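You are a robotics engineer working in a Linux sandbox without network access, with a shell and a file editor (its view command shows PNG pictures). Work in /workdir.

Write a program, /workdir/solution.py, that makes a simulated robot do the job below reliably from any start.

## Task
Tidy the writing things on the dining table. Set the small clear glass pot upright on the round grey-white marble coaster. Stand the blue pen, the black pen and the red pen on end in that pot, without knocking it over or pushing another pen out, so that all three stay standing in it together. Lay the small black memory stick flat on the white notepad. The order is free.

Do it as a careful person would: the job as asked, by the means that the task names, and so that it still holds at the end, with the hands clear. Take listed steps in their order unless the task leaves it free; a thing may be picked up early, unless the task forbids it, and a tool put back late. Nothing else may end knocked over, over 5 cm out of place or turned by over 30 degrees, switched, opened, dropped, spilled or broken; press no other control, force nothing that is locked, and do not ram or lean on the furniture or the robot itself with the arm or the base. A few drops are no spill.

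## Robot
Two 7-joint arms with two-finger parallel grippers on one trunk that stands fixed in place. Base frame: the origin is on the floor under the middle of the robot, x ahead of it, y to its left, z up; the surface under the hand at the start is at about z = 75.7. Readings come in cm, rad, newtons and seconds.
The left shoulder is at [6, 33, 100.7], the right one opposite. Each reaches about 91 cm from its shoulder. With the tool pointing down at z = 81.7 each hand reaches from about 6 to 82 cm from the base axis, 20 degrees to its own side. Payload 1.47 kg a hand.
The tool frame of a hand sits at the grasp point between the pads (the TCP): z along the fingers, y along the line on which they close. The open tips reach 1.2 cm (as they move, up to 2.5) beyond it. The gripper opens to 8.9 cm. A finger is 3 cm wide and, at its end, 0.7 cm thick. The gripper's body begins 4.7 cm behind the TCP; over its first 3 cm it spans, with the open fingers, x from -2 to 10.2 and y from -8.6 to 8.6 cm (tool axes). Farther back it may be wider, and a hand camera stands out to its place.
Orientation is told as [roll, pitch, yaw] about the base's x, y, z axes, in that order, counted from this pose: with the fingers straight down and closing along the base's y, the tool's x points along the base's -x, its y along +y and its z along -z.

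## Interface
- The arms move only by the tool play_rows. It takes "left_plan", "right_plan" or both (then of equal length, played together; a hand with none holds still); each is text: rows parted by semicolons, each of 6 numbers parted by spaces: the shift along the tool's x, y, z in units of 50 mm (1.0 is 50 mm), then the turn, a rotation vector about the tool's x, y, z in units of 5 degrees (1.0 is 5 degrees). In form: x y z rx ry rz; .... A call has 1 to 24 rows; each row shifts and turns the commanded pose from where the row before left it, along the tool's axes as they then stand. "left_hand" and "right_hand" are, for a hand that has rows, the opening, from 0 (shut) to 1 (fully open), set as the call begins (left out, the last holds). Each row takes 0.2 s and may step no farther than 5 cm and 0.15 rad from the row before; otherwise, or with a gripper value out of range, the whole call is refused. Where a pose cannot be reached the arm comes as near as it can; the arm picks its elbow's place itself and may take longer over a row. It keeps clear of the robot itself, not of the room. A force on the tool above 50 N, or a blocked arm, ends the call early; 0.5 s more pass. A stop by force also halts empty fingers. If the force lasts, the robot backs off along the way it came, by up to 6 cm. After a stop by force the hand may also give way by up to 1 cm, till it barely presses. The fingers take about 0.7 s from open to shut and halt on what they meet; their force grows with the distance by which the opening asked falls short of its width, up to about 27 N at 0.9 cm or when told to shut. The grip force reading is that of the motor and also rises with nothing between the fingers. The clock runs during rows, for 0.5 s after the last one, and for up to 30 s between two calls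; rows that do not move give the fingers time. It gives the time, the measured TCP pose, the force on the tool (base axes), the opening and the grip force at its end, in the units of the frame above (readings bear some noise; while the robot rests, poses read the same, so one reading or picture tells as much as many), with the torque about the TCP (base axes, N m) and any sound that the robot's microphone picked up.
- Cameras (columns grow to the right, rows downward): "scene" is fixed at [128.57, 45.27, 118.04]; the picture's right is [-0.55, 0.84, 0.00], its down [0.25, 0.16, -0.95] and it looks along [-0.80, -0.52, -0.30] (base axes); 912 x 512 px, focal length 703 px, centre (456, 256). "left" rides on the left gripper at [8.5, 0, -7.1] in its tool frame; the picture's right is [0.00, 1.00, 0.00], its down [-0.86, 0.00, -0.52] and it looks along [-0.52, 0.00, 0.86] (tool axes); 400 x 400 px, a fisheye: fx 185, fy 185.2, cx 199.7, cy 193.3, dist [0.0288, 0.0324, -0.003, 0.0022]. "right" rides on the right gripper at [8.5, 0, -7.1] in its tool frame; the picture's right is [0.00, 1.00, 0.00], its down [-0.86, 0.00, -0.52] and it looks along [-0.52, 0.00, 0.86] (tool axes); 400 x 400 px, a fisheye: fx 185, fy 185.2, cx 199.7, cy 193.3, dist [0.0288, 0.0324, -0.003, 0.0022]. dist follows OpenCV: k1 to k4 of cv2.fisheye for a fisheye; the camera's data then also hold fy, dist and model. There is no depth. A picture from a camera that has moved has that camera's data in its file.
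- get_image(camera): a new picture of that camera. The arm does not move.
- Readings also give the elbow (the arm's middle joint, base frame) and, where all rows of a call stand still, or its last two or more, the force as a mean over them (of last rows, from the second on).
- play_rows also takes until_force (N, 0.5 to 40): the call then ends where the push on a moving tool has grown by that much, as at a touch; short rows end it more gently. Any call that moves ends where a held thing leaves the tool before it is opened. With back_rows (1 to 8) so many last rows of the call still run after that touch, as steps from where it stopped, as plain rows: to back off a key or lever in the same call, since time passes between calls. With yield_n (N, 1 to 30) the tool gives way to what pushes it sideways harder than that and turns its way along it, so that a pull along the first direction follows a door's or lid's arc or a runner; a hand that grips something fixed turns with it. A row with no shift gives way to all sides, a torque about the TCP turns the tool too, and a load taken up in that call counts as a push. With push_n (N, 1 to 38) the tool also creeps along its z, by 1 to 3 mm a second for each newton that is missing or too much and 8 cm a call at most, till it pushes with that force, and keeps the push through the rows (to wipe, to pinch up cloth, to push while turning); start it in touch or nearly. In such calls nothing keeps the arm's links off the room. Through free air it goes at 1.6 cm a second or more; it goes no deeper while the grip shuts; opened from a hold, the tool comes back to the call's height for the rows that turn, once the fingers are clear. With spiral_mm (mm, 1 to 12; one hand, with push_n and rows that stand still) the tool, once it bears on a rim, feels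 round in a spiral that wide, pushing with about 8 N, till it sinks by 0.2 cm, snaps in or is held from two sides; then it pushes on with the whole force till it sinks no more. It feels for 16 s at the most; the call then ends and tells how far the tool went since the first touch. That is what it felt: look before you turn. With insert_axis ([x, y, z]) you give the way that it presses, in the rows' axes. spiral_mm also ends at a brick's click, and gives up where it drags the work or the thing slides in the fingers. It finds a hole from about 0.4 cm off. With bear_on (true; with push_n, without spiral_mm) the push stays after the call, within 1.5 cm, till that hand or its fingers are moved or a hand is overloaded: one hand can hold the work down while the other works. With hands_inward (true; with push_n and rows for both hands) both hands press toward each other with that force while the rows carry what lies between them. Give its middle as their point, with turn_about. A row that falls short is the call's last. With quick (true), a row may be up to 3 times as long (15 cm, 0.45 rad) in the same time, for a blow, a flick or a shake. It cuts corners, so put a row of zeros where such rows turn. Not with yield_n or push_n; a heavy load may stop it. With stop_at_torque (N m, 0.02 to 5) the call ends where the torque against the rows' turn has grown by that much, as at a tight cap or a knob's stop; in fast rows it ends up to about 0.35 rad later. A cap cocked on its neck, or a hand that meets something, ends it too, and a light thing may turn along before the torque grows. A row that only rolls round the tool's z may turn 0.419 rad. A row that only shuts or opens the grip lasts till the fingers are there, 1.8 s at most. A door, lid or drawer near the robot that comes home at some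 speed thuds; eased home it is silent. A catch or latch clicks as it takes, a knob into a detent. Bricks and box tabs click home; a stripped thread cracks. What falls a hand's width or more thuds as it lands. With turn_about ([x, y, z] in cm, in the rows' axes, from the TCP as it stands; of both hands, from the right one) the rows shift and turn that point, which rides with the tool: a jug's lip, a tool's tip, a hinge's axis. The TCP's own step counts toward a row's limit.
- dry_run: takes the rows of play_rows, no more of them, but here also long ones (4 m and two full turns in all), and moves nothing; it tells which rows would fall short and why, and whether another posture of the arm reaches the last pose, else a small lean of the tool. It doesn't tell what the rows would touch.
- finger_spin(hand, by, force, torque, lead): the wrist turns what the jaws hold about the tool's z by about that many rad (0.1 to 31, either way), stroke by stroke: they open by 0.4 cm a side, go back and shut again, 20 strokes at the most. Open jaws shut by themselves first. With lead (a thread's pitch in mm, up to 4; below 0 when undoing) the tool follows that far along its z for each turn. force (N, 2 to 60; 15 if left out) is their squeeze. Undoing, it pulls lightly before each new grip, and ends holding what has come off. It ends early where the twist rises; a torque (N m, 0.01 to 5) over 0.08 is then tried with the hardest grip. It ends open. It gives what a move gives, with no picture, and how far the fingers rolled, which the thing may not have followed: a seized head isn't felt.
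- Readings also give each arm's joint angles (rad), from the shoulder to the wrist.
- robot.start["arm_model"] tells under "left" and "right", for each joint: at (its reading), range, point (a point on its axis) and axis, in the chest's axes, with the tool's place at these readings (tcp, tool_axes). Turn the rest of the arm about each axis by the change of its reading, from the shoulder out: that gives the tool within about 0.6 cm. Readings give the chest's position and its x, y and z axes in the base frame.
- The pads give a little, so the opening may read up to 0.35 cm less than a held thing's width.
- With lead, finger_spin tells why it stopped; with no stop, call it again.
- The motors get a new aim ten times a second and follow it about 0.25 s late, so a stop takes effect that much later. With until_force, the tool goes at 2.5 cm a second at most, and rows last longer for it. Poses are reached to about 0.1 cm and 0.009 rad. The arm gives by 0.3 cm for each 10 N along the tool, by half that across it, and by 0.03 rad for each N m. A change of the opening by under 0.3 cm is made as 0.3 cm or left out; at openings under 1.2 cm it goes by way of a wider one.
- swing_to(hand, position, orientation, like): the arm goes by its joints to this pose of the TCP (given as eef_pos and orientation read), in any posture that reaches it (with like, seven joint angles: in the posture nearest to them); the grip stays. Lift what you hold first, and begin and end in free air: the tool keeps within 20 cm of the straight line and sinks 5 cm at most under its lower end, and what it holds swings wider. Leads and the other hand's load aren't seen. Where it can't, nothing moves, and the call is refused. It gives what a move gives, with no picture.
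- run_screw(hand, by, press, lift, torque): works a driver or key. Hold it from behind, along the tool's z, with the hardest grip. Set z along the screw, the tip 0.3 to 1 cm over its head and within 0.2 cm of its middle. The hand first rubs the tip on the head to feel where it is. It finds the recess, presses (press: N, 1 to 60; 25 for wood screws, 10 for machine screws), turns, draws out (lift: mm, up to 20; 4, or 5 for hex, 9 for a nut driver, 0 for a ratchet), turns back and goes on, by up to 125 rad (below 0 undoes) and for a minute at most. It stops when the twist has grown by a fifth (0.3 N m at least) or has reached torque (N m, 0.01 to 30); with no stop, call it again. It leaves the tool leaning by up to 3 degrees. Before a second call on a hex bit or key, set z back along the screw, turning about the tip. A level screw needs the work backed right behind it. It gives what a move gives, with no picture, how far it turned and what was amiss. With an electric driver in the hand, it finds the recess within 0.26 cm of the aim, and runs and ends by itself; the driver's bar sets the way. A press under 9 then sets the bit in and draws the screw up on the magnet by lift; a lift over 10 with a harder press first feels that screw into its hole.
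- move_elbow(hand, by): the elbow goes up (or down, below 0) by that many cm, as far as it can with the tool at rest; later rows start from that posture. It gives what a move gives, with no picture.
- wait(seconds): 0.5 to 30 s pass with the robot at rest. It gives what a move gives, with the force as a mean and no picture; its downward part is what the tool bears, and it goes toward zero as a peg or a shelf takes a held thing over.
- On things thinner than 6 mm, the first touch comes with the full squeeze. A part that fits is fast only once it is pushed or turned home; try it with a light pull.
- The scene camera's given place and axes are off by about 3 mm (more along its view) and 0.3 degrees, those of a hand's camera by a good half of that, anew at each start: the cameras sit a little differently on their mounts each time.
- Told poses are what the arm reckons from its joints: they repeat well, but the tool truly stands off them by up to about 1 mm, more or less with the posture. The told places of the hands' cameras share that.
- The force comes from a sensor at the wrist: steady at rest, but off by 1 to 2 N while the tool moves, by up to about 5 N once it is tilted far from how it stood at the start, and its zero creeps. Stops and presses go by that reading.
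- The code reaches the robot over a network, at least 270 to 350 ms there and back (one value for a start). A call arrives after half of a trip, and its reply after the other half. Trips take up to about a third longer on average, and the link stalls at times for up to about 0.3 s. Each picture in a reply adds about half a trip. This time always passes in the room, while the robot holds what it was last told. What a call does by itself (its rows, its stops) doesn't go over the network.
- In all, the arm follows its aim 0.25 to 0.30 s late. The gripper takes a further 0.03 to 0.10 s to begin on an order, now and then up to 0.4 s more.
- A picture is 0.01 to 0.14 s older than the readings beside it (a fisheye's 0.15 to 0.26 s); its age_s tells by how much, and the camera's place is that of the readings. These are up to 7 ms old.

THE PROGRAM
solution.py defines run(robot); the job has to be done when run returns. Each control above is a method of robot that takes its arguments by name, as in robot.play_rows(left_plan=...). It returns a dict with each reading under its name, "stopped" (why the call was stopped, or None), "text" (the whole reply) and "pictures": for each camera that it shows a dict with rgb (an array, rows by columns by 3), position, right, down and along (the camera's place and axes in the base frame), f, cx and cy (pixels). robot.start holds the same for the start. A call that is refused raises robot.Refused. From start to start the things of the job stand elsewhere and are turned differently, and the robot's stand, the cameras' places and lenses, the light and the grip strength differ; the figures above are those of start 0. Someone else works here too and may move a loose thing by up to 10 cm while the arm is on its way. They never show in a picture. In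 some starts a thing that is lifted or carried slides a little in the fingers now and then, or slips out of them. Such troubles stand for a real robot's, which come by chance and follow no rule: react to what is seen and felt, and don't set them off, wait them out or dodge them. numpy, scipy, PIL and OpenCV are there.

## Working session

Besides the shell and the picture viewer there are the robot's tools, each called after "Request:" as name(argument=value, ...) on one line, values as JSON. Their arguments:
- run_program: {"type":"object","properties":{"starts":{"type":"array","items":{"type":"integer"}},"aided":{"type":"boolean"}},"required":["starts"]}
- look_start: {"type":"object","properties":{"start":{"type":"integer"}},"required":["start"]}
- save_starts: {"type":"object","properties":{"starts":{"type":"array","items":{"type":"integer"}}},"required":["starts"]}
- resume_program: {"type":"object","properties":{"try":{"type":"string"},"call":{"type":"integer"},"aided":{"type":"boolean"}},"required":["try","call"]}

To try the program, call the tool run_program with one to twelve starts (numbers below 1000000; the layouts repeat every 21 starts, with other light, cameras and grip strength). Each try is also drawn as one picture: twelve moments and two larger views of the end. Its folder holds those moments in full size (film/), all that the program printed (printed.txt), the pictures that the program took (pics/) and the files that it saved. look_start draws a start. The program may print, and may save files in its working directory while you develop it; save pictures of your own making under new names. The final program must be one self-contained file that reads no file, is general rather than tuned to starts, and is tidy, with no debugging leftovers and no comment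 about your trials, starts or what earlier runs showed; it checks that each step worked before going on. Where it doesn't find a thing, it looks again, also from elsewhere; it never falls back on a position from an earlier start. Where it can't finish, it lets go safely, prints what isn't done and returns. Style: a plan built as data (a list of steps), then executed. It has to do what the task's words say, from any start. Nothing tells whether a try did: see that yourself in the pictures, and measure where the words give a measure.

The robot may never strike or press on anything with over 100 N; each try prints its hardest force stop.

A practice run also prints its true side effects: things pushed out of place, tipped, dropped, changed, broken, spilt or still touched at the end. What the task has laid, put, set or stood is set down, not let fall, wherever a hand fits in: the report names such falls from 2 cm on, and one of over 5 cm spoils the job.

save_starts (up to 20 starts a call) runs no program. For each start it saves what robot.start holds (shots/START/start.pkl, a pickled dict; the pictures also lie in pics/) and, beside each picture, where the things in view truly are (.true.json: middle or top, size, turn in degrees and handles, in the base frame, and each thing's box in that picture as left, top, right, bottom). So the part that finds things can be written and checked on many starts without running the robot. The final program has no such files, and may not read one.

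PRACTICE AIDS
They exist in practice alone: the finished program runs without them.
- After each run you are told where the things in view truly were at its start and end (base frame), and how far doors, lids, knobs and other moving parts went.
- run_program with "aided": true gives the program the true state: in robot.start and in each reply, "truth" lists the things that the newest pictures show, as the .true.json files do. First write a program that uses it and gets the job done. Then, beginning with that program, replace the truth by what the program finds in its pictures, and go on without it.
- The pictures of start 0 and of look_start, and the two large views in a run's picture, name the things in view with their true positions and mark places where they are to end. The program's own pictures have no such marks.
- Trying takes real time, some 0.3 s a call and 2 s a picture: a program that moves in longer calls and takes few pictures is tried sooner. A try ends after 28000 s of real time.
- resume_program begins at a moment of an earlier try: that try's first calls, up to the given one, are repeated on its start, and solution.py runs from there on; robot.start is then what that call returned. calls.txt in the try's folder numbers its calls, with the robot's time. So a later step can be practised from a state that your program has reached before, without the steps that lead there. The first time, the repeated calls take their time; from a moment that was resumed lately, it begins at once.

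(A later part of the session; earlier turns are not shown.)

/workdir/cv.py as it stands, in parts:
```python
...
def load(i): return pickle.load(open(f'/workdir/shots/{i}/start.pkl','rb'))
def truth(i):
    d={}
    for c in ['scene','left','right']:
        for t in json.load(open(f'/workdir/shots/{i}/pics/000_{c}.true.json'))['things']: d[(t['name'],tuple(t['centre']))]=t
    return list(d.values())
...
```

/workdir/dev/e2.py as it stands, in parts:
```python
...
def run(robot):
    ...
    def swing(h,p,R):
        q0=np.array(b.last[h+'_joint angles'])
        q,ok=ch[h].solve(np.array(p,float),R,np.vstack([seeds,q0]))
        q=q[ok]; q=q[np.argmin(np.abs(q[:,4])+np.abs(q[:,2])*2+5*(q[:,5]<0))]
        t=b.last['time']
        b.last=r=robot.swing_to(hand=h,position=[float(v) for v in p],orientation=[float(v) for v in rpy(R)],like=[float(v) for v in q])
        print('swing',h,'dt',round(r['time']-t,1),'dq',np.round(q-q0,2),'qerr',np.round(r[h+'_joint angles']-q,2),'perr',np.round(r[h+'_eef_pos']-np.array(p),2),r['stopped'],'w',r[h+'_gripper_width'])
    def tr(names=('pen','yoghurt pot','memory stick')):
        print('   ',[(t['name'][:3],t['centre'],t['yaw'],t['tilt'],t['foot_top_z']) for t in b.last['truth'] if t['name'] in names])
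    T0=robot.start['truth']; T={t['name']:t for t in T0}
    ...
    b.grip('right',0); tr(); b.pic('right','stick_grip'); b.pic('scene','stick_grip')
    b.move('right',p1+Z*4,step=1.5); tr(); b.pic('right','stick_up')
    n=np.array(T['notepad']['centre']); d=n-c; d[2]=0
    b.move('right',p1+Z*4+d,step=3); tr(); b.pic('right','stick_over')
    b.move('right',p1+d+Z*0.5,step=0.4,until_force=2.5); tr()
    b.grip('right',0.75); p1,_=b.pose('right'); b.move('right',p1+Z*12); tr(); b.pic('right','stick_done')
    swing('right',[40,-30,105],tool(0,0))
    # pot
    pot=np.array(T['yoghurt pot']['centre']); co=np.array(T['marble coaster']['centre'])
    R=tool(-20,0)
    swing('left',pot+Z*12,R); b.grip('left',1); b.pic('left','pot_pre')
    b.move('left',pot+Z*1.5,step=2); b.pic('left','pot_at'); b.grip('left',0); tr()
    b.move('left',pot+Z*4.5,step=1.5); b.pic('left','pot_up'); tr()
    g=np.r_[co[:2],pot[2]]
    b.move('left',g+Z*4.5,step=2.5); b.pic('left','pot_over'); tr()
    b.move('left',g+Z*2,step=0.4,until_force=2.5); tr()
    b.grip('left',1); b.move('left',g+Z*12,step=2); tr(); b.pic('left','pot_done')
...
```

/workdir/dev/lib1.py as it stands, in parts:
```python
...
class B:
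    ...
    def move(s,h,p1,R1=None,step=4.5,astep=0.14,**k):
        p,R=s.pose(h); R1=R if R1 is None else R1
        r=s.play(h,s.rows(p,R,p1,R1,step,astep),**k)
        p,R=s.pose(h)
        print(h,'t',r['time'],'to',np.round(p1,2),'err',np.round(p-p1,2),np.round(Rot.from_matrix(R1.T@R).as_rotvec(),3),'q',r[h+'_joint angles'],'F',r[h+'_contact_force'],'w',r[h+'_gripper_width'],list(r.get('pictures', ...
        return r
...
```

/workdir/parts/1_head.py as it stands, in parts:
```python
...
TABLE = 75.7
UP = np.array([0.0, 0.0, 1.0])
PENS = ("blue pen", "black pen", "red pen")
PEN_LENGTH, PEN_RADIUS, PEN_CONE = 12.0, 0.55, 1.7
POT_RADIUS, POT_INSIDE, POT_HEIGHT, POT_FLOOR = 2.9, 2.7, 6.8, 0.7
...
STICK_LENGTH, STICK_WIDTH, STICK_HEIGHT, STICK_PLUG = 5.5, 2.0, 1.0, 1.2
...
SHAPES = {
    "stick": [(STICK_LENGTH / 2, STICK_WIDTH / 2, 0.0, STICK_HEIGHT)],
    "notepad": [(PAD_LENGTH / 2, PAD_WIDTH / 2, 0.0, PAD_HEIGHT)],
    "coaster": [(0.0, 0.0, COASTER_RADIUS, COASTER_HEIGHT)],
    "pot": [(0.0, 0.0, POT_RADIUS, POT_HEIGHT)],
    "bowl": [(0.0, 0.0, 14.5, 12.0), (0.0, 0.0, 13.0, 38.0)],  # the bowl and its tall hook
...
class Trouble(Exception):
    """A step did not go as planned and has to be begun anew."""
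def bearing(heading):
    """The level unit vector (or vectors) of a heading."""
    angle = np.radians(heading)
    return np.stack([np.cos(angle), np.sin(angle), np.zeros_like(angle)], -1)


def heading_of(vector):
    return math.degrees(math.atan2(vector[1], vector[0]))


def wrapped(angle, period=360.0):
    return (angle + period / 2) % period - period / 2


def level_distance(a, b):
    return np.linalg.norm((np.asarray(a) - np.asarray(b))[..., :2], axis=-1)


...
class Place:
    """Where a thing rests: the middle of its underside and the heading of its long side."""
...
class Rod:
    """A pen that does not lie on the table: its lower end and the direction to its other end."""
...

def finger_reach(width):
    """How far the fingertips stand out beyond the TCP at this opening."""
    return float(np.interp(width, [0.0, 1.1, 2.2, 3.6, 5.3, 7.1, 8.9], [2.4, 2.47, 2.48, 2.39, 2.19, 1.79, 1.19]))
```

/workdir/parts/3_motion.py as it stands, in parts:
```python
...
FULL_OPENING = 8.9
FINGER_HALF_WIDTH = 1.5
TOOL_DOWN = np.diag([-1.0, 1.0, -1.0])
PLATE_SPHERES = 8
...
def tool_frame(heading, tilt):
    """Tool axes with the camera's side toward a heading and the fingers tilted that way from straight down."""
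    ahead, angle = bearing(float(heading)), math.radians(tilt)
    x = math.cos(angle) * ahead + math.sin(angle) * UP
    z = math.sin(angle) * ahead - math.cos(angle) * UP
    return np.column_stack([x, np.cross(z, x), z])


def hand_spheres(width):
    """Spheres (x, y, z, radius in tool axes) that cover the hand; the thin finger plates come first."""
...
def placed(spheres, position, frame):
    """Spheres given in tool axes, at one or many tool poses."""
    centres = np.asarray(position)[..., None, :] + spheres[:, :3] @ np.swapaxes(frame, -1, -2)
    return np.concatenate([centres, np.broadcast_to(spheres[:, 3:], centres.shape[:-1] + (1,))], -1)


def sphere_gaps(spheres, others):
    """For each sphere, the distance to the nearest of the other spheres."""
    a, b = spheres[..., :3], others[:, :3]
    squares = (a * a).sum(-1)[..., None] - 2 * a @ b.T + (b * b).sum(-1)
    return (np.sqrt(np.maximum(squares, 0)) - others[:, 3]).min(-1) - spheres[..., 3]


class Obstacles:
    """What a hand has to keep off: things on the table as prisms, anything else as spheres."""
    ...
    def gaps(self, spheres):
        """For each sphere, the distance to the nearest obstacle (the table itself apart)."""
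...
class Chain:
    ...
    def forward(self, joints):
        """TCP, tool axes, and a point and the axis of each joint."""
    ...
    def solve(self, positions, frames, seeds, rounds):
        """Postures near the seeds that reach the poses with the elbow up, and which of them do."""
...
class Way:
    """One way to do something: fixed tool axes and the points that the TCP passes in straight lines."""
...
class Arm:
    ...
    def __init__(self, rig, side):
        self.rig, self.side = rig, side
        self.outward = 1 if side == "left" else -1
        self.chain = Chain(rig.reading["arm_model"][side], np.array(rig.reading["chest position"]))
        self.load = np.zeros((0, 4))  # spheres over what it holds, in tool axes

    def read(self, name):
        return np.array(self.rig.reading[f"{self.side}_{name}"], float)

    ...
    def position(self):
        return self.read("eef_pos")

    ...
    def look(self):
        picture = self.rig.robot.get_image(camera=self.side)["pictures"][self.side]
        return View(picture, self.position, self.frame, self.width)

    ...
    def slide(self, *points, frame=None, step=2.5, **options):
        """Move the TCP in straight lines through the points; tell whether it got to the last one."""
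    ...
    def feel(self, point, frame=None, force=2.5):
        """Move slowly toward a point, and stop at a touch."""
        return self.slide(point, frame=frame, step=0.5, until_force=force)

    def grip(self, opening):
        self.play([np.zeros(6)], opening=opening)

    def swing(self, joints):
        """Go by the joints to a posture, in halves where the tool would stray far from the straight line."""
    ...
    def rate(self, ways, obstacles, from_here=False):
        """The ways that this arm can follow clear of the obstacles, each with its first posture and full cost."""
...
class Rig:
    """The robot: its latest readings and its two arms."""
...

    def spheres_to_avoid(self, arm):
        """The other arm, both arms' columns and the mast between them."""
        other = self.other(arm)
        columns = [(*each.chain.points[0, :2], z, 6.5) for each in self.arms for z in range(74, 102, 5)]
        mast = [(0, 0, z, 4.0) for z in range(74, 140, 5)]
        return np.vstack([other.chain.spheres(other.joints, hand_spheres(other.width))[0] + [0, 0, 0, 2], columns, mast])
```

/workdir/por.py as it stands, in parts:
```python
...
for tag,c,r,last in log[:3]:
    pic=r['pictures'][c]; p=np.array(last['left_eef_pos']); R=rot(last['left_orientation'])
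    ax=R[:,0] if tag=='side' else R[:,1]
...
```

```bash
cd /workdir/parts; cat > 4_job.py <<'E'

# ---------------------------------------------------------------- the job

CAMERA_IN_TOOL = np.array([8.5, 0.0, -7.1])
SURVEY_HEIGHT = 32.0
PARK_SPOT = (38.0, 34.0)  # y to each arm's own side
SURVEY_SPOT = (62.0, 14.0)
SEARCH_SPOTS = ((42, 8), (70, 0), (48, 24), (48, -26), (70, -26), (28, -8), (66, 26), (28, 24))
CARRY_HEIGHT = 3.0
RELEASE_WIDTH = 2.4
TRIES = 5


@dataclass
class Grasp:
    """A grip, relative to the thing: the tool's point `hold` comes to the thing's point `anchor`."""
    turn: float
    tilt: float
    width: float
    anchor: tuple
    hold: tuple
    grip_width: float
    cost: float = 0.0

    def pose(self, place):
        frame = tool_frame(place.heading + self.turn, self.tilt)
        return place.point(*self.anchor) - frame @ self.hold, frame


def pinch(turn, tilt, width, behind, aside, grip_width, cost):
    """A grip on a flat thing, with the fingertips' lowest edge on the table, `behind` the thing's middle."""
    anchor = -behind * bearing(turn) + aside * bearing(turn + 90.0)
    return Grasp(turn, tilt, width, tuple(anchor), (-FINGER_HALF_WIDTH, 0, finger_reach(width)), grip_width, cost)


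def grasps_for(name):
    """All the grips that are worth trying on a thing; the cheaper the better."""
    if name == "pot":
        return [Grasp(turn, tilt, FULL_OPENING, (0, 0, POT_HEIGHT - 2.1), (0, 0, 0), 2 * POT_RADIUS, tilt / 25)
                for turn in range(0, 360, 20) for tilt in (0, 15, 30)]
    if name == "stick":
        across = [(turn, 4.2, STICK_WIDTH, 0.0) for turn in (0, 180)]
        lengthwise = [(turn, 7.3, STICK_LENGTH, 0.3) for turn in (90, 270)]
        return [pinch(turn, tilt, width, behind, 0, grip_width, cost + tilt / 60)
                for turn, width, grip_width, cost in across + lengthwise
                for tilt, behind in ((0, 1.5), (15, 0.85), (25, 0.45), (35, 0.2), (45, 0.0))]
    ends = ((0, PEN_LENGTH / 2 - 0.5, 0.0), (0, PEN_LENGTH / 2 - 1.5, 0.6), (180, PEN_LENGTH / 2 - PEN_CONE, 1.2))
    jaws = ((3.0, 0.0, 0.0), (2.1, 0.0, 0.4), (2.4, 0.35, 0.5), (2.4, -0.35, 0.5))
    return [pinch(turn, tilt, width, behind, aside, 2 * PEN_RADIUS, end_cost + jaw_cost + tilt_cost)
            for turn, behind, end_cost in ends for width, aside, jaw_cost in jaws
            for tilt, tilt_cost in ((10, 0.0), (20, 0.4), (0, 0.5), (30, 1.5))]


def has_moved(name, before, after, distance):
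    turned = abs(wrapped(after.heading - before.heading)) if name in PENS + ("stick",) else 0.0
    return level_distance(before.foot, after.foot) > distance or turned > 10 * distance


class Job:
    """What is known of the table, and the things that the robot can do there."""

    def __init__(self, robot):
        self.rig = Rig(robot)
        self.places = {}  # things that rest on the table, the coaster or the notepad
        self.potted = {}  # pens that stand in the pot
        self.parked = {}  # the posture in which each arm waits
        self.eyes = Eyes(self.places)

    # ---- choosing and making moves

    def obstacles(self, arm, without=(), other_parked=False):
        other = self.rig.other(arm)
        spheres = self.rig.spheres_to_avoid(other, self.parked.get(other) if other_parked else None)
        places = {name: place for name, place in self.places.items() if name not in without}
        return Obstacles(places, np.vstack([spheres] + [rod.spheres() for rod in self.potted.values()]))

    def rank(self, ways, arms, without=(), from_here=False):
        """The ways that one of the arms can follow without touching anything, the best first."""
        ranked = []
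        for arm in arms:
            obstacles, free = self.obstacles(arm, without, other_parked=not from_here), []
            for way in ways:
                legs = [np.linspace(a, b, 2 + int(np.linalg.norm(b - a) / 1.5))
                        for a, b in zip(way.points, way.points[1:] or way.points)]
                spheres = placed(hand_spheres(way.width), np.vstack(legs) + 0.3 * UP, way.frame)
                gap = obstacles.gaps(spheres).min()
                if gap > 0.05 and (spheres[..., 2] - spheres[..., 3])[:, PLATE_SPHERES:].min() > TABLE:
                    free.append(replace(way, cost=way.cost + 2 * max(0.8 - gap, 0)))
            ranked += arm.rate(free, obstacles, from_here)
        return sorted(ranked, key=lambda way: way.cost)

    def begin(self, ways, purpose):
        """Bring an arm to the beginning of the best way that it can get to, the other arm being parked."""
        for way in ways[:8]:
            self.park(self.rig.other(way.arm))
            if self.travel(way.arm, way.joints):
                return way
        raise Trouble(f"no clear way to {purpose}")

    def travel(self, arm, joints):
        route = arm.route(joints, self.obstacles(arm))
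        for posture in route or ():
            arm.swing(posture)
        return route is not None

    def park(self, arm):
        if arm not in self.parked:
            spot = np.array([PARK_SPOT[0], PARK_SPOT[1] * arm.outward, TABLE])
            ways = self.rank(self.viewpoints(spot, SURVEY_HEIGHT, headings=(0, -20, 20)), [arm])
            if not ways:
                raise Trouble(f"no place to park the {arm.side} arm")
            self.parked[arm] = ways[0].joints
        if np.linalg.norm(arm.chain.forward(self.parked[arm])[0][0] - arm.position) > 2:
            if not self.travel(arm, self.parked[arm]):
                raise Trouble(f"no clear way to park the {arm.side} arm")

    # ---- looking

    @staticmethod
    def viewpoints(spot, height, headings=range(0, 360, 30)):
        """Ways to hold a camera at a height over a spot."""
        frames = [(tool_frame(heading, tilt), abs(tilt - 12) / 30) for heading in headings for tilt in (0, 12, 28)]
        return [Way(frame, [spot + height * UP - frame @ CAMERA_IN_TOOL], cost) for frame, cost in frames]

    def look_down_on(self, spot, height=22.0):
        """A picture from above a spot, or from as near to that as an arm can come."""
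        ways = []
        for back, up in ((0, 0), (5, 0), (10, 4), (18, 8)):
            over = np.array([spot[0] - back, spot[1], TABLE])
            ways += [replace(way, cost=way.cost + back / 4) for way in self.viewpoints(over, height + up)]
        ways = self.rank(ways, self.rig.arms)
        for way in ways:
            way.cost += 0.01 * np.linalg.norm(way.arm.position - spot)
        return self.begin(sorted(ways, key=lambda way: way.cost), "look at the table").arm.look()

    def survey(self):
        """Look over the whole table with both hand cameras, and note where everything is."""
        left, right = self.rig.arms
        views = [View(self.rig.reading["pictures"][arm.side], arm.position, arm.frame, arm.width)
                 for arm in self.rig.arms]
        self.eyes.note_bowl(views)
        for arm, stops in ((left, ("out", "park")), (right, ("park", "out"))):
            for stop in stops:
                if stop == "park":
                    self.park(arm)
                else:
                    spot = np.array([SURVEY_SPOT[0], SURVEY_SPOT[1] * arm.outward, TABLE])
                    ways = self.rank(self.viewpoints(spot, SURVEY_HEIGHT, headings=(0, -20, 20)), [arm])
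                    any(self.travel(arm, way.joints) for way in ways)
                views.append(arm.look())
        self.eyes.note_all(views)

    def observe(self, name, view, reach=14.0):
        """Look for a thing round its last place; note and return where it is, or None."""
        seen = self.eyes.find(name, [view], self.places[name].foot, reach)
        if seen:
            self.places[name] = seen
        return seen

    def locate(self, name, hint=None):
        """Find a thing anew: first where it was or should be, then all over the table."""
        last = self.places.pop(name, None)
        hints = [spot for spot in (hint, last and last.foot) if spot is not None]
        for spot in hints + list(SEARCH_SPOTS):
            seen = self.eyes.find(name, [self.look_down_on(np.array([*spot[:2], TABLE]), 26.0)], spot, 28.0)
            if seen:
                self.places[name] = seen
                return seen
        raise Trouble(f"the {name} is nowhere to be seen")

    def known(self, name):
        return self.places.get(name) or self.locate(name)

    # ---- taking and putting down

    def take(self, name, ways_for):
        """Come down on a thing in stages, looking each time, and grip it. Returns the way and its grasp."""
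        stages = (11.0, 7.0, 4.3) if name == "pot" else (9.0, 5.0, 2.3)
        for _ in range(TRIES):
            aim = self.known(name)
            way = self.begin(ways_for(aim, stages[0]), f"take the {name}")
            arm, grasp = way.arm, way.detail
            for next_height in stages[1:] + (None,):
                seen = self.observe(name, arm.look())
                if not seen or has_moved(name, aim, seen, 1.5 if next_height == stages[1] else 0.7):
                    break
                aim = seen
                point, frame = grasp.pose(aim)
                if next_height:
                    arm.slide(point + next_height * UP, frame=frame, step=1.5, opening=grasp.width)
                elif self.close_on(arm, name, grasp):
                    return way
            self.withdraw(arm, max(grasp.pose(aim)[0][2] + stages[0] - arm.position[2], 0))
            if not seen:
                self.locate(name)
        raise Trouble(f"could not get hold of the {name}")

    def close_on(self, arm, name, grasp):
        """Go down the last bit by touch and shut the fingers; tell whether they hold the thing."""
        point, frame = grasp.pose(self.places[name])
        if level_distance(point, arm.position) > 0.25:
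            arm.slide(np.array([*point[:2], arm.position[2]]), frame=frame)
        if name == "pot":
            if not arm.feel(point, frame):
                return False
        else:
            arm.feel(point - 0.6 * UP, frame)
            if arm.position[2] - point[2] > 0.45:
                return False
            growth = (finger_reach(grasp.grip_width) - finger_reach(grasp.width)) * -frame[2, 2]
            if growth > 0.15:
                arm.slide(arm.position + (growth + 0.05) * UP)
        arm.grip(0.0)
        if abs(arm.width - grasp.grip_width) < 0.45:
            return True
        arm.grip(grasp.width)
        return False

    def withdraw(self, arm, height):
        if height > 0.5:
            arm.slide(arm.position + height * UP)

    def check_hold(self, arm, name, grasp):
        """Raise trouble if the thing has left the fingers; it is then to be looked for under the hand."""
        if arm.width < grasp.grip_width - 0.5:
            arm.load = arm.load[:0]
            self.places[name] = Place(np.array([*arm.position[:2], TABLE]))
            self.withdraw(arm, TABLE + 14 - arm.position[2])
            self.locate(name)
            raise Trouble(f"the {name} slipped out of the fingers")

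    def spots_on(self, target):
        """Points on top of the target where a thing may be put, each with its cost."""
        place, height = self.places[target], SHAPES[target][0][3]
        steps = [(0, 0)] + ([(a, b) for a in (-5, 5) for b in (-2.5, 2.5)] if target == "notepad" else [])
        return [(place.point(a, b, height), math.hypot(a, b) / 5) for a, b in steps]

    def put(self, name, target):
        """Take a thing and set it down on a flat target, carrying it low and level."""
        def ways_for(place, hover):
            ways = []
            for grasp in grasps_for(name):
                point, frame = grasp.pose(place)
                for spot, cost in self.spots_on(target):
                    end = point + spot - place.foot
                    high = TABLE + CARRY_HEIGHT - place.foot[2] + point[2]
                    points = [point + hover * UP, point, np.array([*point[:2], high]), np.array([*end[:2], high]),
                              end, end + hover * UP]
                    ways.append(Way(frame, points, grasp.cost + cost, grasp.width, grasp))
            return self.rank(ways, self.rig.arms, without=(name,))

        self.known(target)
        way = self.take(name, ways_for)
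        arm, grasp, start = way.arm, way.detail, self.places.pop(name)
        offset = arm.position - start.foot
        high = TABLE + CARRY_HEIGHT + offset[2]
        arm.slide(np.array([*arm.position[:2], high]), step=1.0)
        self.check_hold(arm, name, grasp)
        for _ in range(TRIES):
            aim = self.places[target]
            ends = [(spot + offset, cost) for spot, cost in self.spots_on(target)]
            ways = [Way(arm.frame, [arm.position, np.array([*end[:2], high]), end], cost, arm.width)
                    for end, cost in ends]
            ways = self.rank(ways, [arm], from_here=True)
            if not ways:
                break
            _, over, end = ways[0].points
            arm.slide(over)
            self.check_hold(arm, name, grasp)
            seen = self.observe(target, arm.look(), 12.0)
            if not seen:
                break
            if level_distance(seen.foot, aim.foot) > 1.5:
                continue
            end = end + seen.foot - aim.foot
            touched = not arm.feel(end - 0.6 * UP)
            self.check_hold(arm, name, grasp)
            if touched:
                self.let_go(arm, name, grasp, Place(arm.position - offset, start.heading))
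                return
            arm.slide(np.array([*arm.position[:2], high]))
        arm.slide(np.array([*start.foot[:2], TABLE + CARRY_HEIGHT]) + offset)
        arm.feel(start.foot + offset - 0.6 * UP)
        self.let_go(arm, name, grasp, start)
        self.locate(target)
        raise Trouble(f"the {target} was not where the {name} was brought")

    def let_go(self, arm, name, grasp, place):
        arm.grip(grasp.width)
        self.places[name] = place
        self.withdraw(arm, 9.0)

    # ---- pens

    def ways_into_pot(self, held, headings):
        """Ways to lower a held pen (a Rod in tool axes) into the pot, leaning away from the hand.

        Let go there, it tips against the far side of the rim. For each heading of that lean, its
        lower end goes where the pen and the fingers keep farthest from the glass and the other pens.
        """
        floor = self.places["pot"].point(up=POT_FLOOR)
        depth = POT_HEIGHT - POT_FLOOR
        rim = np.column_stack([floor + depth * UP + 2.8 * bearing(np.arange(0, 360, 8.0)), np.full(45, 0.1)])
        others = np.vstack([rim] + [rod.spheres() for rod in self.potted.values()])
        tilt_in_hand = math.degrees(math.atan2(-held.axis[2], -held.axis[0]))
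        hand = hand_spheres(RELEASE_WIDTH)
        steps = [(a, b) for a in np.arange(-1.8, 0.1, 0.3) for b in np.arange(-1.8, 1.9, 0.3) if math.hypot(a, b) < 2]
        ways = []
        for heading in headings:
            for lean in (10.0, 18.0):
                frame = tool_frame(heading + 180, lean + tilt_in_hand - 90)
                axis = frame @ held.axis
                ends = floor + np.array(steps) @ [bearing(heading), bearing(heading + 90.0)]
                tcps = ends - frame @ held.end
                pen = placed(held.spheres(), tcps, frame)
                wall = POT_INSIDE - level_distance(pen, floor) - PEN_RADIUS
                room = np.minimum(np.where(pen[..., 2] < floor[2] + depth, wall, 9), sphere_gaps(pen, others)).min(1)
                fingers = placed(hand, tcps[:, None] + np.arange(0, 7, 2.0)[:, None] * axis, frame)
                room = np.minimum(room, sphere_gaps(fingers, others).min((1, 2)) - 0.2)
                worth = np.minimum(room, 0.9) - 0.05 * np.array(steps)[:, 0]
                best = worth.argmax()
                if room[best] > -0.15:
                    spread = sum(abs(wrapped(heading - heading_of(rod.axis))) for rod in self.potted.values())
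                    cost = -5 * worth[best] + spread / 150 + (0 if self.potted else abs(wrapped(heading)) / 60)
                    points = [tcps[best] + along * axis for along in (13.0, depth + 1.5, 0.0)]
                    ways.append(Way(frame, points, cost, RELEASE_WIDTH, (heading, room[best])))
        return ways

    def stand(self, name, _target):
        """Pinch a pen near one end, turn it upright, lower it to the pot's floor and let it lean."""
        all_headings = range(-180, 180, 15)

        def ways_for(place, hover):
            ways = []
            for grasp in grasps_for(name):
                point, frame = grasp.pose(place)
                ways.append(Way(frame, [point + hover * UP, point], grasp.cost, grasp.width, grasp))
            return self.rank(ways, self.rig.arms, without=(name,))

        way = self.take(name, ways_for)
        arm, grasp, start = way.arm, way.detail, self.places.pop(name)
        ahead = arm.frame.T @ bearing(start.heading + grasp.turn) * [1, 0, 1]
        middle = arm.frame.T @ (start.point(up=PEN_RADIUS) - arm.position) * [1, 0, 1]
        held = Rod(middle + PEN_LENGTH / 2 * ahead, -ahead / np.linalg.norm(ahead), grasp.turn == 0)
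        arm.load = held.spheres(9)
        arm.slide(arm.position + 9 * UP)
        self.check_hold(arm, name, grasp)
        try:
            way = self.begin(self.rank(self.ways_into_pot(held, all_headings), [arm], without=("pot",)), "the pot")
        finally:
            self.check_hold(arm, name, grasp)
        for stage in (1, 2):
            view = arm.look()
            self.observe("pot", view)
            held = self.eyes.find_held(name, view, held)
            ways = self.ways_into_pot(held, [way.detail[0]])
            way = min(ways, key=lambda each: each.cost + 10 * np.linalg.norm(each.frame - way.frame))
            print(name, arm.side, way.detail)
            if stage == 1:
                arm.slide(way.points[1], frame=way.frame, step=1.5)
            else:
                arm.feel(way.points[2] - 0.8 * UP, way.frame, force=1.5)
            self.check_hold(arm, name, grasp)
        arm.grip(RELEASE_WIDTH)
        arm.load = arm.load[:0]
        back = arm.position - 3 * arm.frame[:, 2] + 1.5 * UP
        arm.slide(back, back + 7 * UP, step=1.5)
        self.potted[name] = Rod(self.places["pot"].point(up=POT_FLOOR), UP)
        self.look_into_pot()

    def look_into_pot(self):
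        view = self.look_down_on(self.places["pot"].foot, 24.0)
        self.observe("pot", view)
        for name in list(self.potted):
            self.potted[name] = self.eyes.find_potted(name, [view])
            if not self.potted[name]:
                del self.potted[name]


def run(robot):
    job = Job(robot)
    job.survey()
    for name, target in (("stick", "notepad"), ("pot", "coaster")):
        for _ in range(3):
            try:
                job.put(name, target)
                job.look_down_on(job.places[name].foot)
                break
            except Trouble as trouble:
                print(trouble)
    job.observe("pot", job.look_down_on(job.places["pot"].foot))
    for name in sorted(PENS, key=lambda pen: level_distance(job.places[pen].foot, job.places["pot"].foot)):
        for _ in range(3):
            try:
                job.stand(name, "pot")
                break
            except Trouble as trouble:
                print(trouble)
    for arm in job.rig.arms:
        job.park(arm)
E
python3 - <<'E'
s=open('3_motion.py').read()
a=s.index('    def spheres_to_avoid')
s=s[:a]+'''    def spheres_to_avoid(self, arm, joints=None):
        """An arm, as it stands or in the given posture, both arms' columns and the mast between them."""
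        moving = arm.chain.spheres(arm.joints if joints is None else joints, hand_spheres(arm.width))[0]
        columns = [(*each.chain.points[0, :2], z, 6.5) for each in self.arms for z in range(74, 102, 5)]
        mast = [(0, 0, z, 4.0) for z in range(74, 140, 5)]
        return np.vstack([moving[-16:] + [0, 0, 0, 3], moving[:2] + [0, 0, 0, 6], columns, mast])

'''
open('3_motion.py','w').write(s)
E
cat > /workdir/dev/aided_eyes.py <<'E'

# ---- development stand-in for the vision: reads the truth
class View:
    def __init__(self, picture, position, frame, width): self.position,self.frame,self.width=position,frame,width
NAMES={'yoghurt pot':'pot','marble coaster':'coaster','memory stick':'stick','notepad':'notepad','fruit bowl':'bowl'}
TRUTH={}
def note_truth(reply):
    if 'truth' not in reply: return
    pens=[t for t in reply['truth'] if t['name']=='pen']
    for t in reply['truth']:
        if t['name'] in NAMES: TRUTH[NAMES[t['name']]]=t
    if len(pens)==3:
        for n,t in zip(PENS,pens): TRUTH[n]=t
def true_rod(t):
    h=t['foot_top_z'][1]-t['foot_top_z'][0]
    e=np.radians(np.arange(0,85,0.25)); e=e[np.argmin(np.abs(12*np.sin(e)+1.1*np.cos(e)-h))]
    if abs(np.degrees(e)-t['tilt'])<12: e=np.radians(t['tilt'])
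    d=bearing(float(t['yaw']))*np.cos(e)-UP*np.sin(e)
    return Rod(np.array(t['centre'])+6*d,-d)
class Eyes:
    def __init__(self, places): self.places=places
    def note_bowl(self, views):
        t=TRUTH['stick']; p=Place(np.array([*t['centre'][:2],TABLE]),t['yaw']+90.)
        self.places['bowl']=Place(p.point(-9.3,54.7))
    def note_all(self, views):
        for n in ('stick','notepad','coaster','pot')+PENS: self.places[n]=self.find(n,views,None,None)
    def find(self, name, views, near, reach):
        t=TRUTH[name]
        return Place(np.array([*t['centre'][:2],t['foot_top_z'][0]]),float(t['yaw'])+(90 if name=='notepad' else 0) if name not in('pot','coaster') else 0.)
    def find_held(self, name, view, held):
        r=true_rod(TRUTH[name]); e=view.frame.T@(r.end-view.position); a=view.frame.T@r.axis
        if a@held.axis<0: return held
        print('   held',name,'expected',held.end.round(2),held.axis.round(2),'true',e.round(2),a.round(2))
        return Rod(e*[1,0,1],a*[1,0,1]/np.linalg.norm(a*[1,0,1]),held.tip_down)
    def find_potted(self, name, views):
        r=true_rod(TRUTH[name]); f=self.places['pot'].point(up=POT_FLOOR)
        print('   potted',name,'end',(r.end-f).round(2),'lean',round(math.degrees(math.acos(r.axis[2]))),'heading',round(heading_of(r.axis)),TRUTH[name]['tilt'],TRUTH[name]['foot_top_z'])
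        return r if level_distance(r.end,f)<3.5 and r.axis[2]>0.5 else None
E
cat > /workdir/dev/logger.py <<'E'

# ---- development logger
import pickle, time, traceback, sys
class Logged:
    def __init__(self, robot):
        self.r=robot; self.start=robot.start; self.Refused=robot.Refused; self.log=[]; self.last=robot.start; self.n=0; self.seen={}
        self.note(robot.start)
    def note(self, r):
        if 'note_truth' in globals(): note_truth(r)
    def __getattr__(self, name):
        def call(**k):
            f=sys._getframe(1); names=[]
            while f and len(names)<7:
                if f.f_code.co_name not in ('call','play','<genexpr>','run','real_run','<module>'): names.append(f.f_code.co_name)
                if 'name' in f.f_locals and isinstance(f.f_locals['name'],str) and f.f_code.co_name in('take','put','stand','locate'): names[-1]+=':'+f.f_locals['name'].replace(' pen','')
                if f.f_code.co_name=='run': break
                f=f.f_back
            tag='<'.join(names[:5]); self.n+=1
            try: r=getattr(self.r,name)(**k)
            except self.Refused as e:
                print('  REFUSED',name,tag,e); raise
            self.note(r)
            if name=='get_image':
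                self.log.append((tag,k['camera'],r,self.last)); print(f'  #{self.n} pic{len(self.log)-1} {k["camera"]} {tag}')
            elif name!='dry_run':
                self.last=r; h=k.get('hand') or ('left' if 'left_plan' in k else 'right')
                like=f" dq {np.abs(np.array(k['like'])-r[h+'_joint angles']).max():.2f}" if 'like' in k else ''
                print(f'  #{self.n} t{r["time"]} {h[0]} {tag} {r[h+"_eef_pos"]} w{r[h+"_gripper_width"]} F{r[h+"_contact_force"]}{like}'+(' STOP '+r['stopped'][:110] if r['stopped'] else '')+(' SOUND '+str([l for l in r['text'].split('\n') if 'sound' in l.lower() or 'heard' in l.lower()]) if 'sound' in r['text'].lower() or 'heard' in r['text'].lower() else ''))
            if 'truth' in r:
                for i,t in enumerate(r['truth']):
                    key=(t['name'],[u['name'] for u in r['truth'][:i]].count(t['name'])); old=self.seen.get(key)
                    if old and (np.abs(np.array(old['centre'])-t['centre']).max()>0.25 or abs(old['tilt']-t['tilt'])>2):
                        extra=''
                        if name!='get_image' and name!='dry_run':
                            R=Rotation.from_euler('xyz',r[h+'_orientation']).as_matrix()@TOOL_DOWN; d=R.T@(np.array(t['centre'])-r[h+'_eef_pos'])
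                            if np.linalg.norm(d)<9: extra=f' in tool {d.round(2)}'
                        print('        *',key,t['centre'],t['yaw'],t['tilt'],t['foot_top_z'],extra); self.seen[key]=t
                    if not old: self.seen[key]=t
            return r
        return call
real_run=run
def run(robot):
    L=Logged(robot)
    try: real_run(L)
    finally:
        print('cpu',time.process_time())
        if not getattr(robot,'mock',False): pickle.dump([('start',c,robot.start,robot.start) for c in ('left','right') if c in robot.start.get('pictures',{})]+L.log,open('log.pkl','wb'))
E
cat > /workdir/mock.py <<'E'
"""Kinematic stand-in for the simulator, to test planning offline."""
import sys, copy, io, contextlib, time, numpy as np, cv
from scipy.spatial.transform import Rotation as Rot
src=''.join(open(f).read() for f in ['parts/1_head.py','dev/aided_eyes.py','parts/3_motion.py','parts/4_job.py','dev/logger.py'])
G={'__name__':'__main__'}; exec(compile(src,'mocked','exec'),G); open('/tmp/mocked.py','w').write(src)
D=np.diag([-1.,1,-1])
class Mock:
    mock=True
    class Refused(Exception): pass
    def __init__(s,i,rng=None):
        s.start=cv.load(i); s.T=[t for t in copy.deepcopy(cv.truth(i)) if t['name']!='fruit bowl']; s.t=0
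        if rng is not None:
            for t in s.T:
                if t['name']=='memory stick' or rng.random()<0.5: continue
                for _ in range(50):
                    a=rng.uniform(0,6.28); c=np.array(t['centre'])+rng.uniform(3,10)*np.array([np.cos(a),np.sin(a),0])
                    if all(u is t or np.linalg.norm((c-u['centre'])[:2])>(max(u['size'][:2])+max(t['size'][:2]))/2*0.9 for u in s.T) and c[0]>24 and -42<c[1]<34: t['centre']=list(c.round(1)); break
        s.ch={h:G['Chain'](s.start['arm_model'][h],np.array(s.start['chest position'])) for h in('left','right')}
        s.q={h:np.array(s.start[h+'_joint angles']) for h in s.ch}; s.w={h:8.88 for h in s.ch}; s.held={}
        s.start['truth']=copy.deepcopy(s.T)
    def pose(s,h): p,R,_,_=s.ch[h].forward(s.q[h]); return p[0],R[0]
    def setrod(s,t,c,d):
        t['centre']=list(c.round(2)); t['yaw']=np.degrees(np.arctan2(d[1],d[0])); e=abs(np.arcsin(np.clip(d[2],-1,1)))
        if t['name']=='pen':
            if d[2]>0.1: t['yaw']+=180
            t['tilt']=np.degrees(e); hh=12*np.sin(e)+1.1*np.cos(e)
        else: hh=t['size'][2]
        t['foot_top_z']=[round(c[2]-hh/2,2),round(c[2]+hh/2,2)]
    def reply(s,stopped=None):
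        r={'stopped':stopped,'text':'','time':round(s.t,1)}
        for h in s.ch:
            p,R=s.pose(h); r.update({h+'_eef_pos':list(p.round(2).tolist()),h+'_orientation':list(Rot.from_matrix(R@D).as_euler('xyz')),h+'_joint angles':list(s.q[h]),h+'_gripper_width':s.w[h],h+'_contact_force':[0,0,0]})
            if h in s.held:
                t,c,d=s.held[h]; s.setrod(t,p+R@c,R@d)
        r['truth']=copy.deepcopy(s.T); return r
    def get_image(s,camera): s.t+=0.4; return {'pictures':{camera:None},'truth':copy.deepcopy(s.T)}
    def swing_to(s,hand,position,orientation,like):
        s.t+=1.5+np.abs(np.array(like)-s.q[hand]).max(); s.q[hand]=np.array(like); return s.reply()
    def support(s,xy):
        z=75.7
        for t in s.T:
            d=np.linalg.norm(np.array(t['centre'][:2])-xy[:2])
            if t['name']=='marble coaster' and d<5.8 or t['name']=='notepad' and d<7.5: z=max(z,t['foot_top_z'][1])
        return z
    def play_rows(s,until_force=None,**k):
        h='left' if 'left_plan' in k else 'right'; p,R=s.pose(h); s.t+=1
        rows=np.array([[float(v) for v in r.split()] for r in k[h+'_plan'].split(';')]); assert len(rows)<=24
        if h+'_hand' in k:
            w=k[h+'_hand']*8.9; assert 0<=w<=8.9; s.t+=0.7
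            if w==0 and h not in s.held:
                tip=p+R[:,2]*2
                for t in s.T:
                    c=np.array(t['centre']); d=G['bearing'](float(t['yaw']))
                    if t['name'] in('pen','memory stick','yoghurt pot') and np.linalg.norm(c-tip)<6 and abs((c-tip)@R[:,1])<0.6:
                        s.held[h]=(t,R.T@(c-p),R.T@d); w=t['size'][0] if abs(d@R[:,1])>0.7 else t['size'][1]
            elif h in s.held and w>s.w[h]:
                t,c,d=s.held.pop(h)
                if t['name']=='pen':
                    pot=[u for u in s.T if u['name']=='yoghurt pot'][0]; f=np.array([*pot['centre'][:2],pot['foot_top_z'][0]+0.7]); dd=R@d
                    if dd[2]>0: dd=-dd
                    if dd[2]<-0.5:
                        end=p+R@c+6*dd; a=np.degrees(np.arctan2(*(-dd[1::-1]))); side=(end-f)@G['bearing'](a+90)
                        u=G['bearing'](a+side*8); ax=u*np.sin(0.6)+np.array([0,0,np.cos(0.6)]); s.setrod(t,f-2.2*u+side*0.7*G['bearing'](a+90)+6*ax,-ax)
            elif h in s.held: w=s.w[h]
            s.w[h]=round(w,2)
        for r in rows:
            assert np.linalg.norm(r[:3])<=1 and np.linalg.norm(r[3:])*np.radians(5)<=0.15
            p=p+R@r[:3]*5; R=R@Rot.from_rotvec(r[3:]*np.radians(5)).as_matrix(); s.t+=0.2; pen=0
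            if until_force:
                low=p+R@[-1.5,0,G['finger_reach'](s.w[h])]; pen=s.support(low)-low[2]
                if h in s.held:
                    t,c,d=s.held[h]; c=p+R@c; d=R@d
                    low=c+6*d*np.sign(-d[2]) if t['name']=='pen' and abs(d[2])>0.3 else c-[0,0,t['size'][2]/2]
                    pen=max(pen,s.support(low)+(0.7 if t['name']=='pen' and abs(d[2])>0.3 else 0)-low[2])
            if pen>0: p=p+[0,0,pen]
            q,ok=s.ch[h].solve(p[None],R[None],s.q[h][None],10)
            if not ok[0]: print('MOCK: falls short',h,p)
            s.q[h]=q[0]
            if pen>0: return s.reply('touch')
        return s.reply()
if __name__=='__main__':
    verbose='-v' in sys.argv
    for a in sys.argv[1:]:
        if a.startswith('-'): continue
        i=int(a); m=Mock(i%21,np.random.default_rng(i) if i>=21 else None); buf=io.StringIO(); t=time.time(); G['TRUTH'].clear()
        try:
            with contextlib.redirect_stdout(sys.stdout if verbose else buf): G['run'](m)
        except Exception as e:
            import traceback; traceback.print_exc()
        print('==',i,'robot time',round(m.t),'cpu',round(time.time()-t),[l for l in buf.getvalue().split('\n') if l and not l.startswith((' ','cpu'))])
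E
cd /workdir; time python3 mock.py -v 0 2>&1 | cut -c1-200 | grep -v '\*' | head -130
```

```text
Traceback (most recent call last):
  File "/workdir/mock.py", line 87, in <module>
    with contextlib.redirect_stdout(sys.stdout if verbose else buf): G['run'](m)
                                                                     ~~~~~~~~^^^
  File "mocked", line 860, in run
  File "mocked", line 811, in run
  File "mocked", line 765, in stand
  File "mocked", line 732, in ways_into_pot
  File "mocked", line 53, in level_distance
ValueError: operands could not be broadcast together with shapes (75,23,4) (3,) 
  #1 t3.9 l swing<travel<survey [55.57, 16.34, 98.99] w8.88 F[0, 0, 0] dq 0.00
  #2 pic0 left look<survey
  #3 t6.7 l swing<travel<park<survey [30.01, 36.91, 100.6] w8.88 F[0, 0, 0] dq 0.00
  #4 pic1 left look<survey
  #5 t10.6 r swing<travel<park<survey [30.01, -36.91, 100.6] w8.88 F[0, 0, 0] dq 0.00
  #6 pic2 right look<survey
  #7 t13.3 r swing<travel<survey [55.57, -16.34, 98.99] w8.88 F[0, 0, 0] dq 0.00
  #8 pic3 right look<survey
  #9 t16.4 r swing<travel<begin<take:stick<put:stick [81.24, 0.5, 86.97] w8.88 F[0, 0, 0] dq 0.00
  #10 pic4 right look<take:stick<put:stick
  #11 t19.1 r slide<take:stick<put:stick [81.24, 0.5, 82.97] w7.3 F[0, 0, 0]
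  #12 pic5 right look<take:stick<put:stick
  #13 t21.6 r slide<take:stick<put:stick [81.24, 0.49, 80.28] w7.3 F[0, 0, 0]
  #14 pic6 right look<take:stick<put:stick
  #15 t24.0 r slide<feel<close_on<take:stick<put:stick [81.24, 0.5, 77.97] w7.3 F[0, 0, 0] STOP touch
  #16 t25.2 r slide<close_on<take:stick<put:stick [81.24, 0.5, 78.37] w7.3 F[0, 0, 0]
  #17 t27.1 r grip<close_on<take:stick<put:stick [81.24, 0.5, 78.37] w5.5 F[0, 0, 0]
  #18 t28.7 r slide<put:stick [81.24, 0.5, 81.37] w5.5 F[0, 0, 0]
  #19 t32.5 r slide<put:stick [70.84, -32.3, 81.37] w5.5 F[0, 0, 0]
  #20 pic7 right look<put:stick
  #21 t34.9 r slide<feel<put:stick [70.85, -32.3, 79.17] w5.5 F[0, 0, 0] STOP touch
  #22 t36.8 r grip<let_go<put:stick [70.85, -32.3, 79.17] w7.3 F[0, 0, 0]
  #23 t38.6 r slide<withdraw<let_go<put:stick [70.85, -32.3, 88.17] w7.3 F[0, 0, 0]
  #24 t40.8 r swing<travel<begin<look_down_on [64.89, -28.88, 88.99] w7.3 F[0, 0, 0] dq 0.00
  #25 pic8 right look<look_down_on
  #26 t43.9 r swing<travel<park<begin<take:pot [30.01, -36.91, 100.6] w7.3 F[0, 0, 0] dq 0.00
  #27 t46.1 l swing<travel<begin<take:pot<put:pot [45.4, 27.7, 91.4] w8.88 F[0, 0, 0] dq 0.00
  #28 pic9 left look<take:pot<put:pot
  #29 t48.8 l slide<take:pot<put:pot [45.4, 27.7, 87.4] w8.9 F[0, 0, 0]
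  #30 pic10 left look<take:pot<put:pot
  #31 t51.3 l slide<take:pot<put:pot [45.4, 27.7, 84.7] w8.9 F[0, 0, 0]
  #32 pic11 left look<take:pot<put:pot
  #33 t54.5 l slide<feel<close_on<take:pot<put:pot [45.4, 27.7, 80.4] w8.9 F[0, 0, 0]
  #34 t56.4 l grip<close_on<take:pot<put:pot [45.4, 27.7, 80.4] w5.8 F[0, 0, 0]
  #35 t58.0 l slide<put:pot [45.4, 27.7, 83.4] w5.8 F[0, 0, 0]
  #36 t61.8 l slide<put:pot [67.8, 2.5, 83.4] w5.8 F[0, 0, 0]
  #37 pic12 left look<put:pot
  #38 t64.0 l slide<feel<put:pot [67.8, 2.5, 81.6] w5.8 F[0, 0, 0] STOP touch
  #39 t65.9 l grip<let_go<put:pot [67.8, 2.5, 81.6] w8.9 F[0, 0, 0]
  #40 t67.7 l slide<withdraw<let_go<put:pot [67.8, 2.5, 90.6] w8.9 F[0, 0, 0]
  #41 t70.8 l swing<travel<begin<look_down_on [64.38, -3.42, 88.99] w8.9 F[0, 0, 0] dq 0.00
  #42 pic13 left look<look_down_on
  #43 t72.7 l swing<travel<begin<look_down_on [64.38, -3.42, 88.99] w8.9 F[0, 0, 0] dq 0.00
  #44 pic14 left look<look_down_on
  #45 t75.9 l swing<travel<begin<take:black<stand:black [43.05, 1.58, 87.35] w8.9 F[0, 0, 0] dq 0.00
  #46 pic15 left look<take:black<stand:black
  #47 t78.6 l slide<take:black<stand:black [43.05, 1.58, 83.35] w3.0 F[0, 0, 0]
  #48 pic16 left look<take:black<stand:black
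  #49 t81.1 l slide<take:black<stand:black [43.05, 1.57, 80.66] w3.0 F[0, 0, 0]
  #50 pic17 left look<take:black<stand:black
  #51 t83.5 l slide<feel<close_on<take:black<stand:black [43.05, 1.58, 78.35] w3.0 F[0, 0, 0] STOP touch
  #52 t85.4 l grip<close_on<take:black<stand:black [43.05, 1.58, 78.35] w1.1 F[0, 0, 0]
  #53 t87.2 l slide<stand:black [43.05, 1.58, 87.35] w1.1 F[0, 0, 0]
cpu 3.750730353
== 0 robot time 87 cpu 3 []
real	0m3.798s
user	0m3.508s
sys	0m0.312s
```

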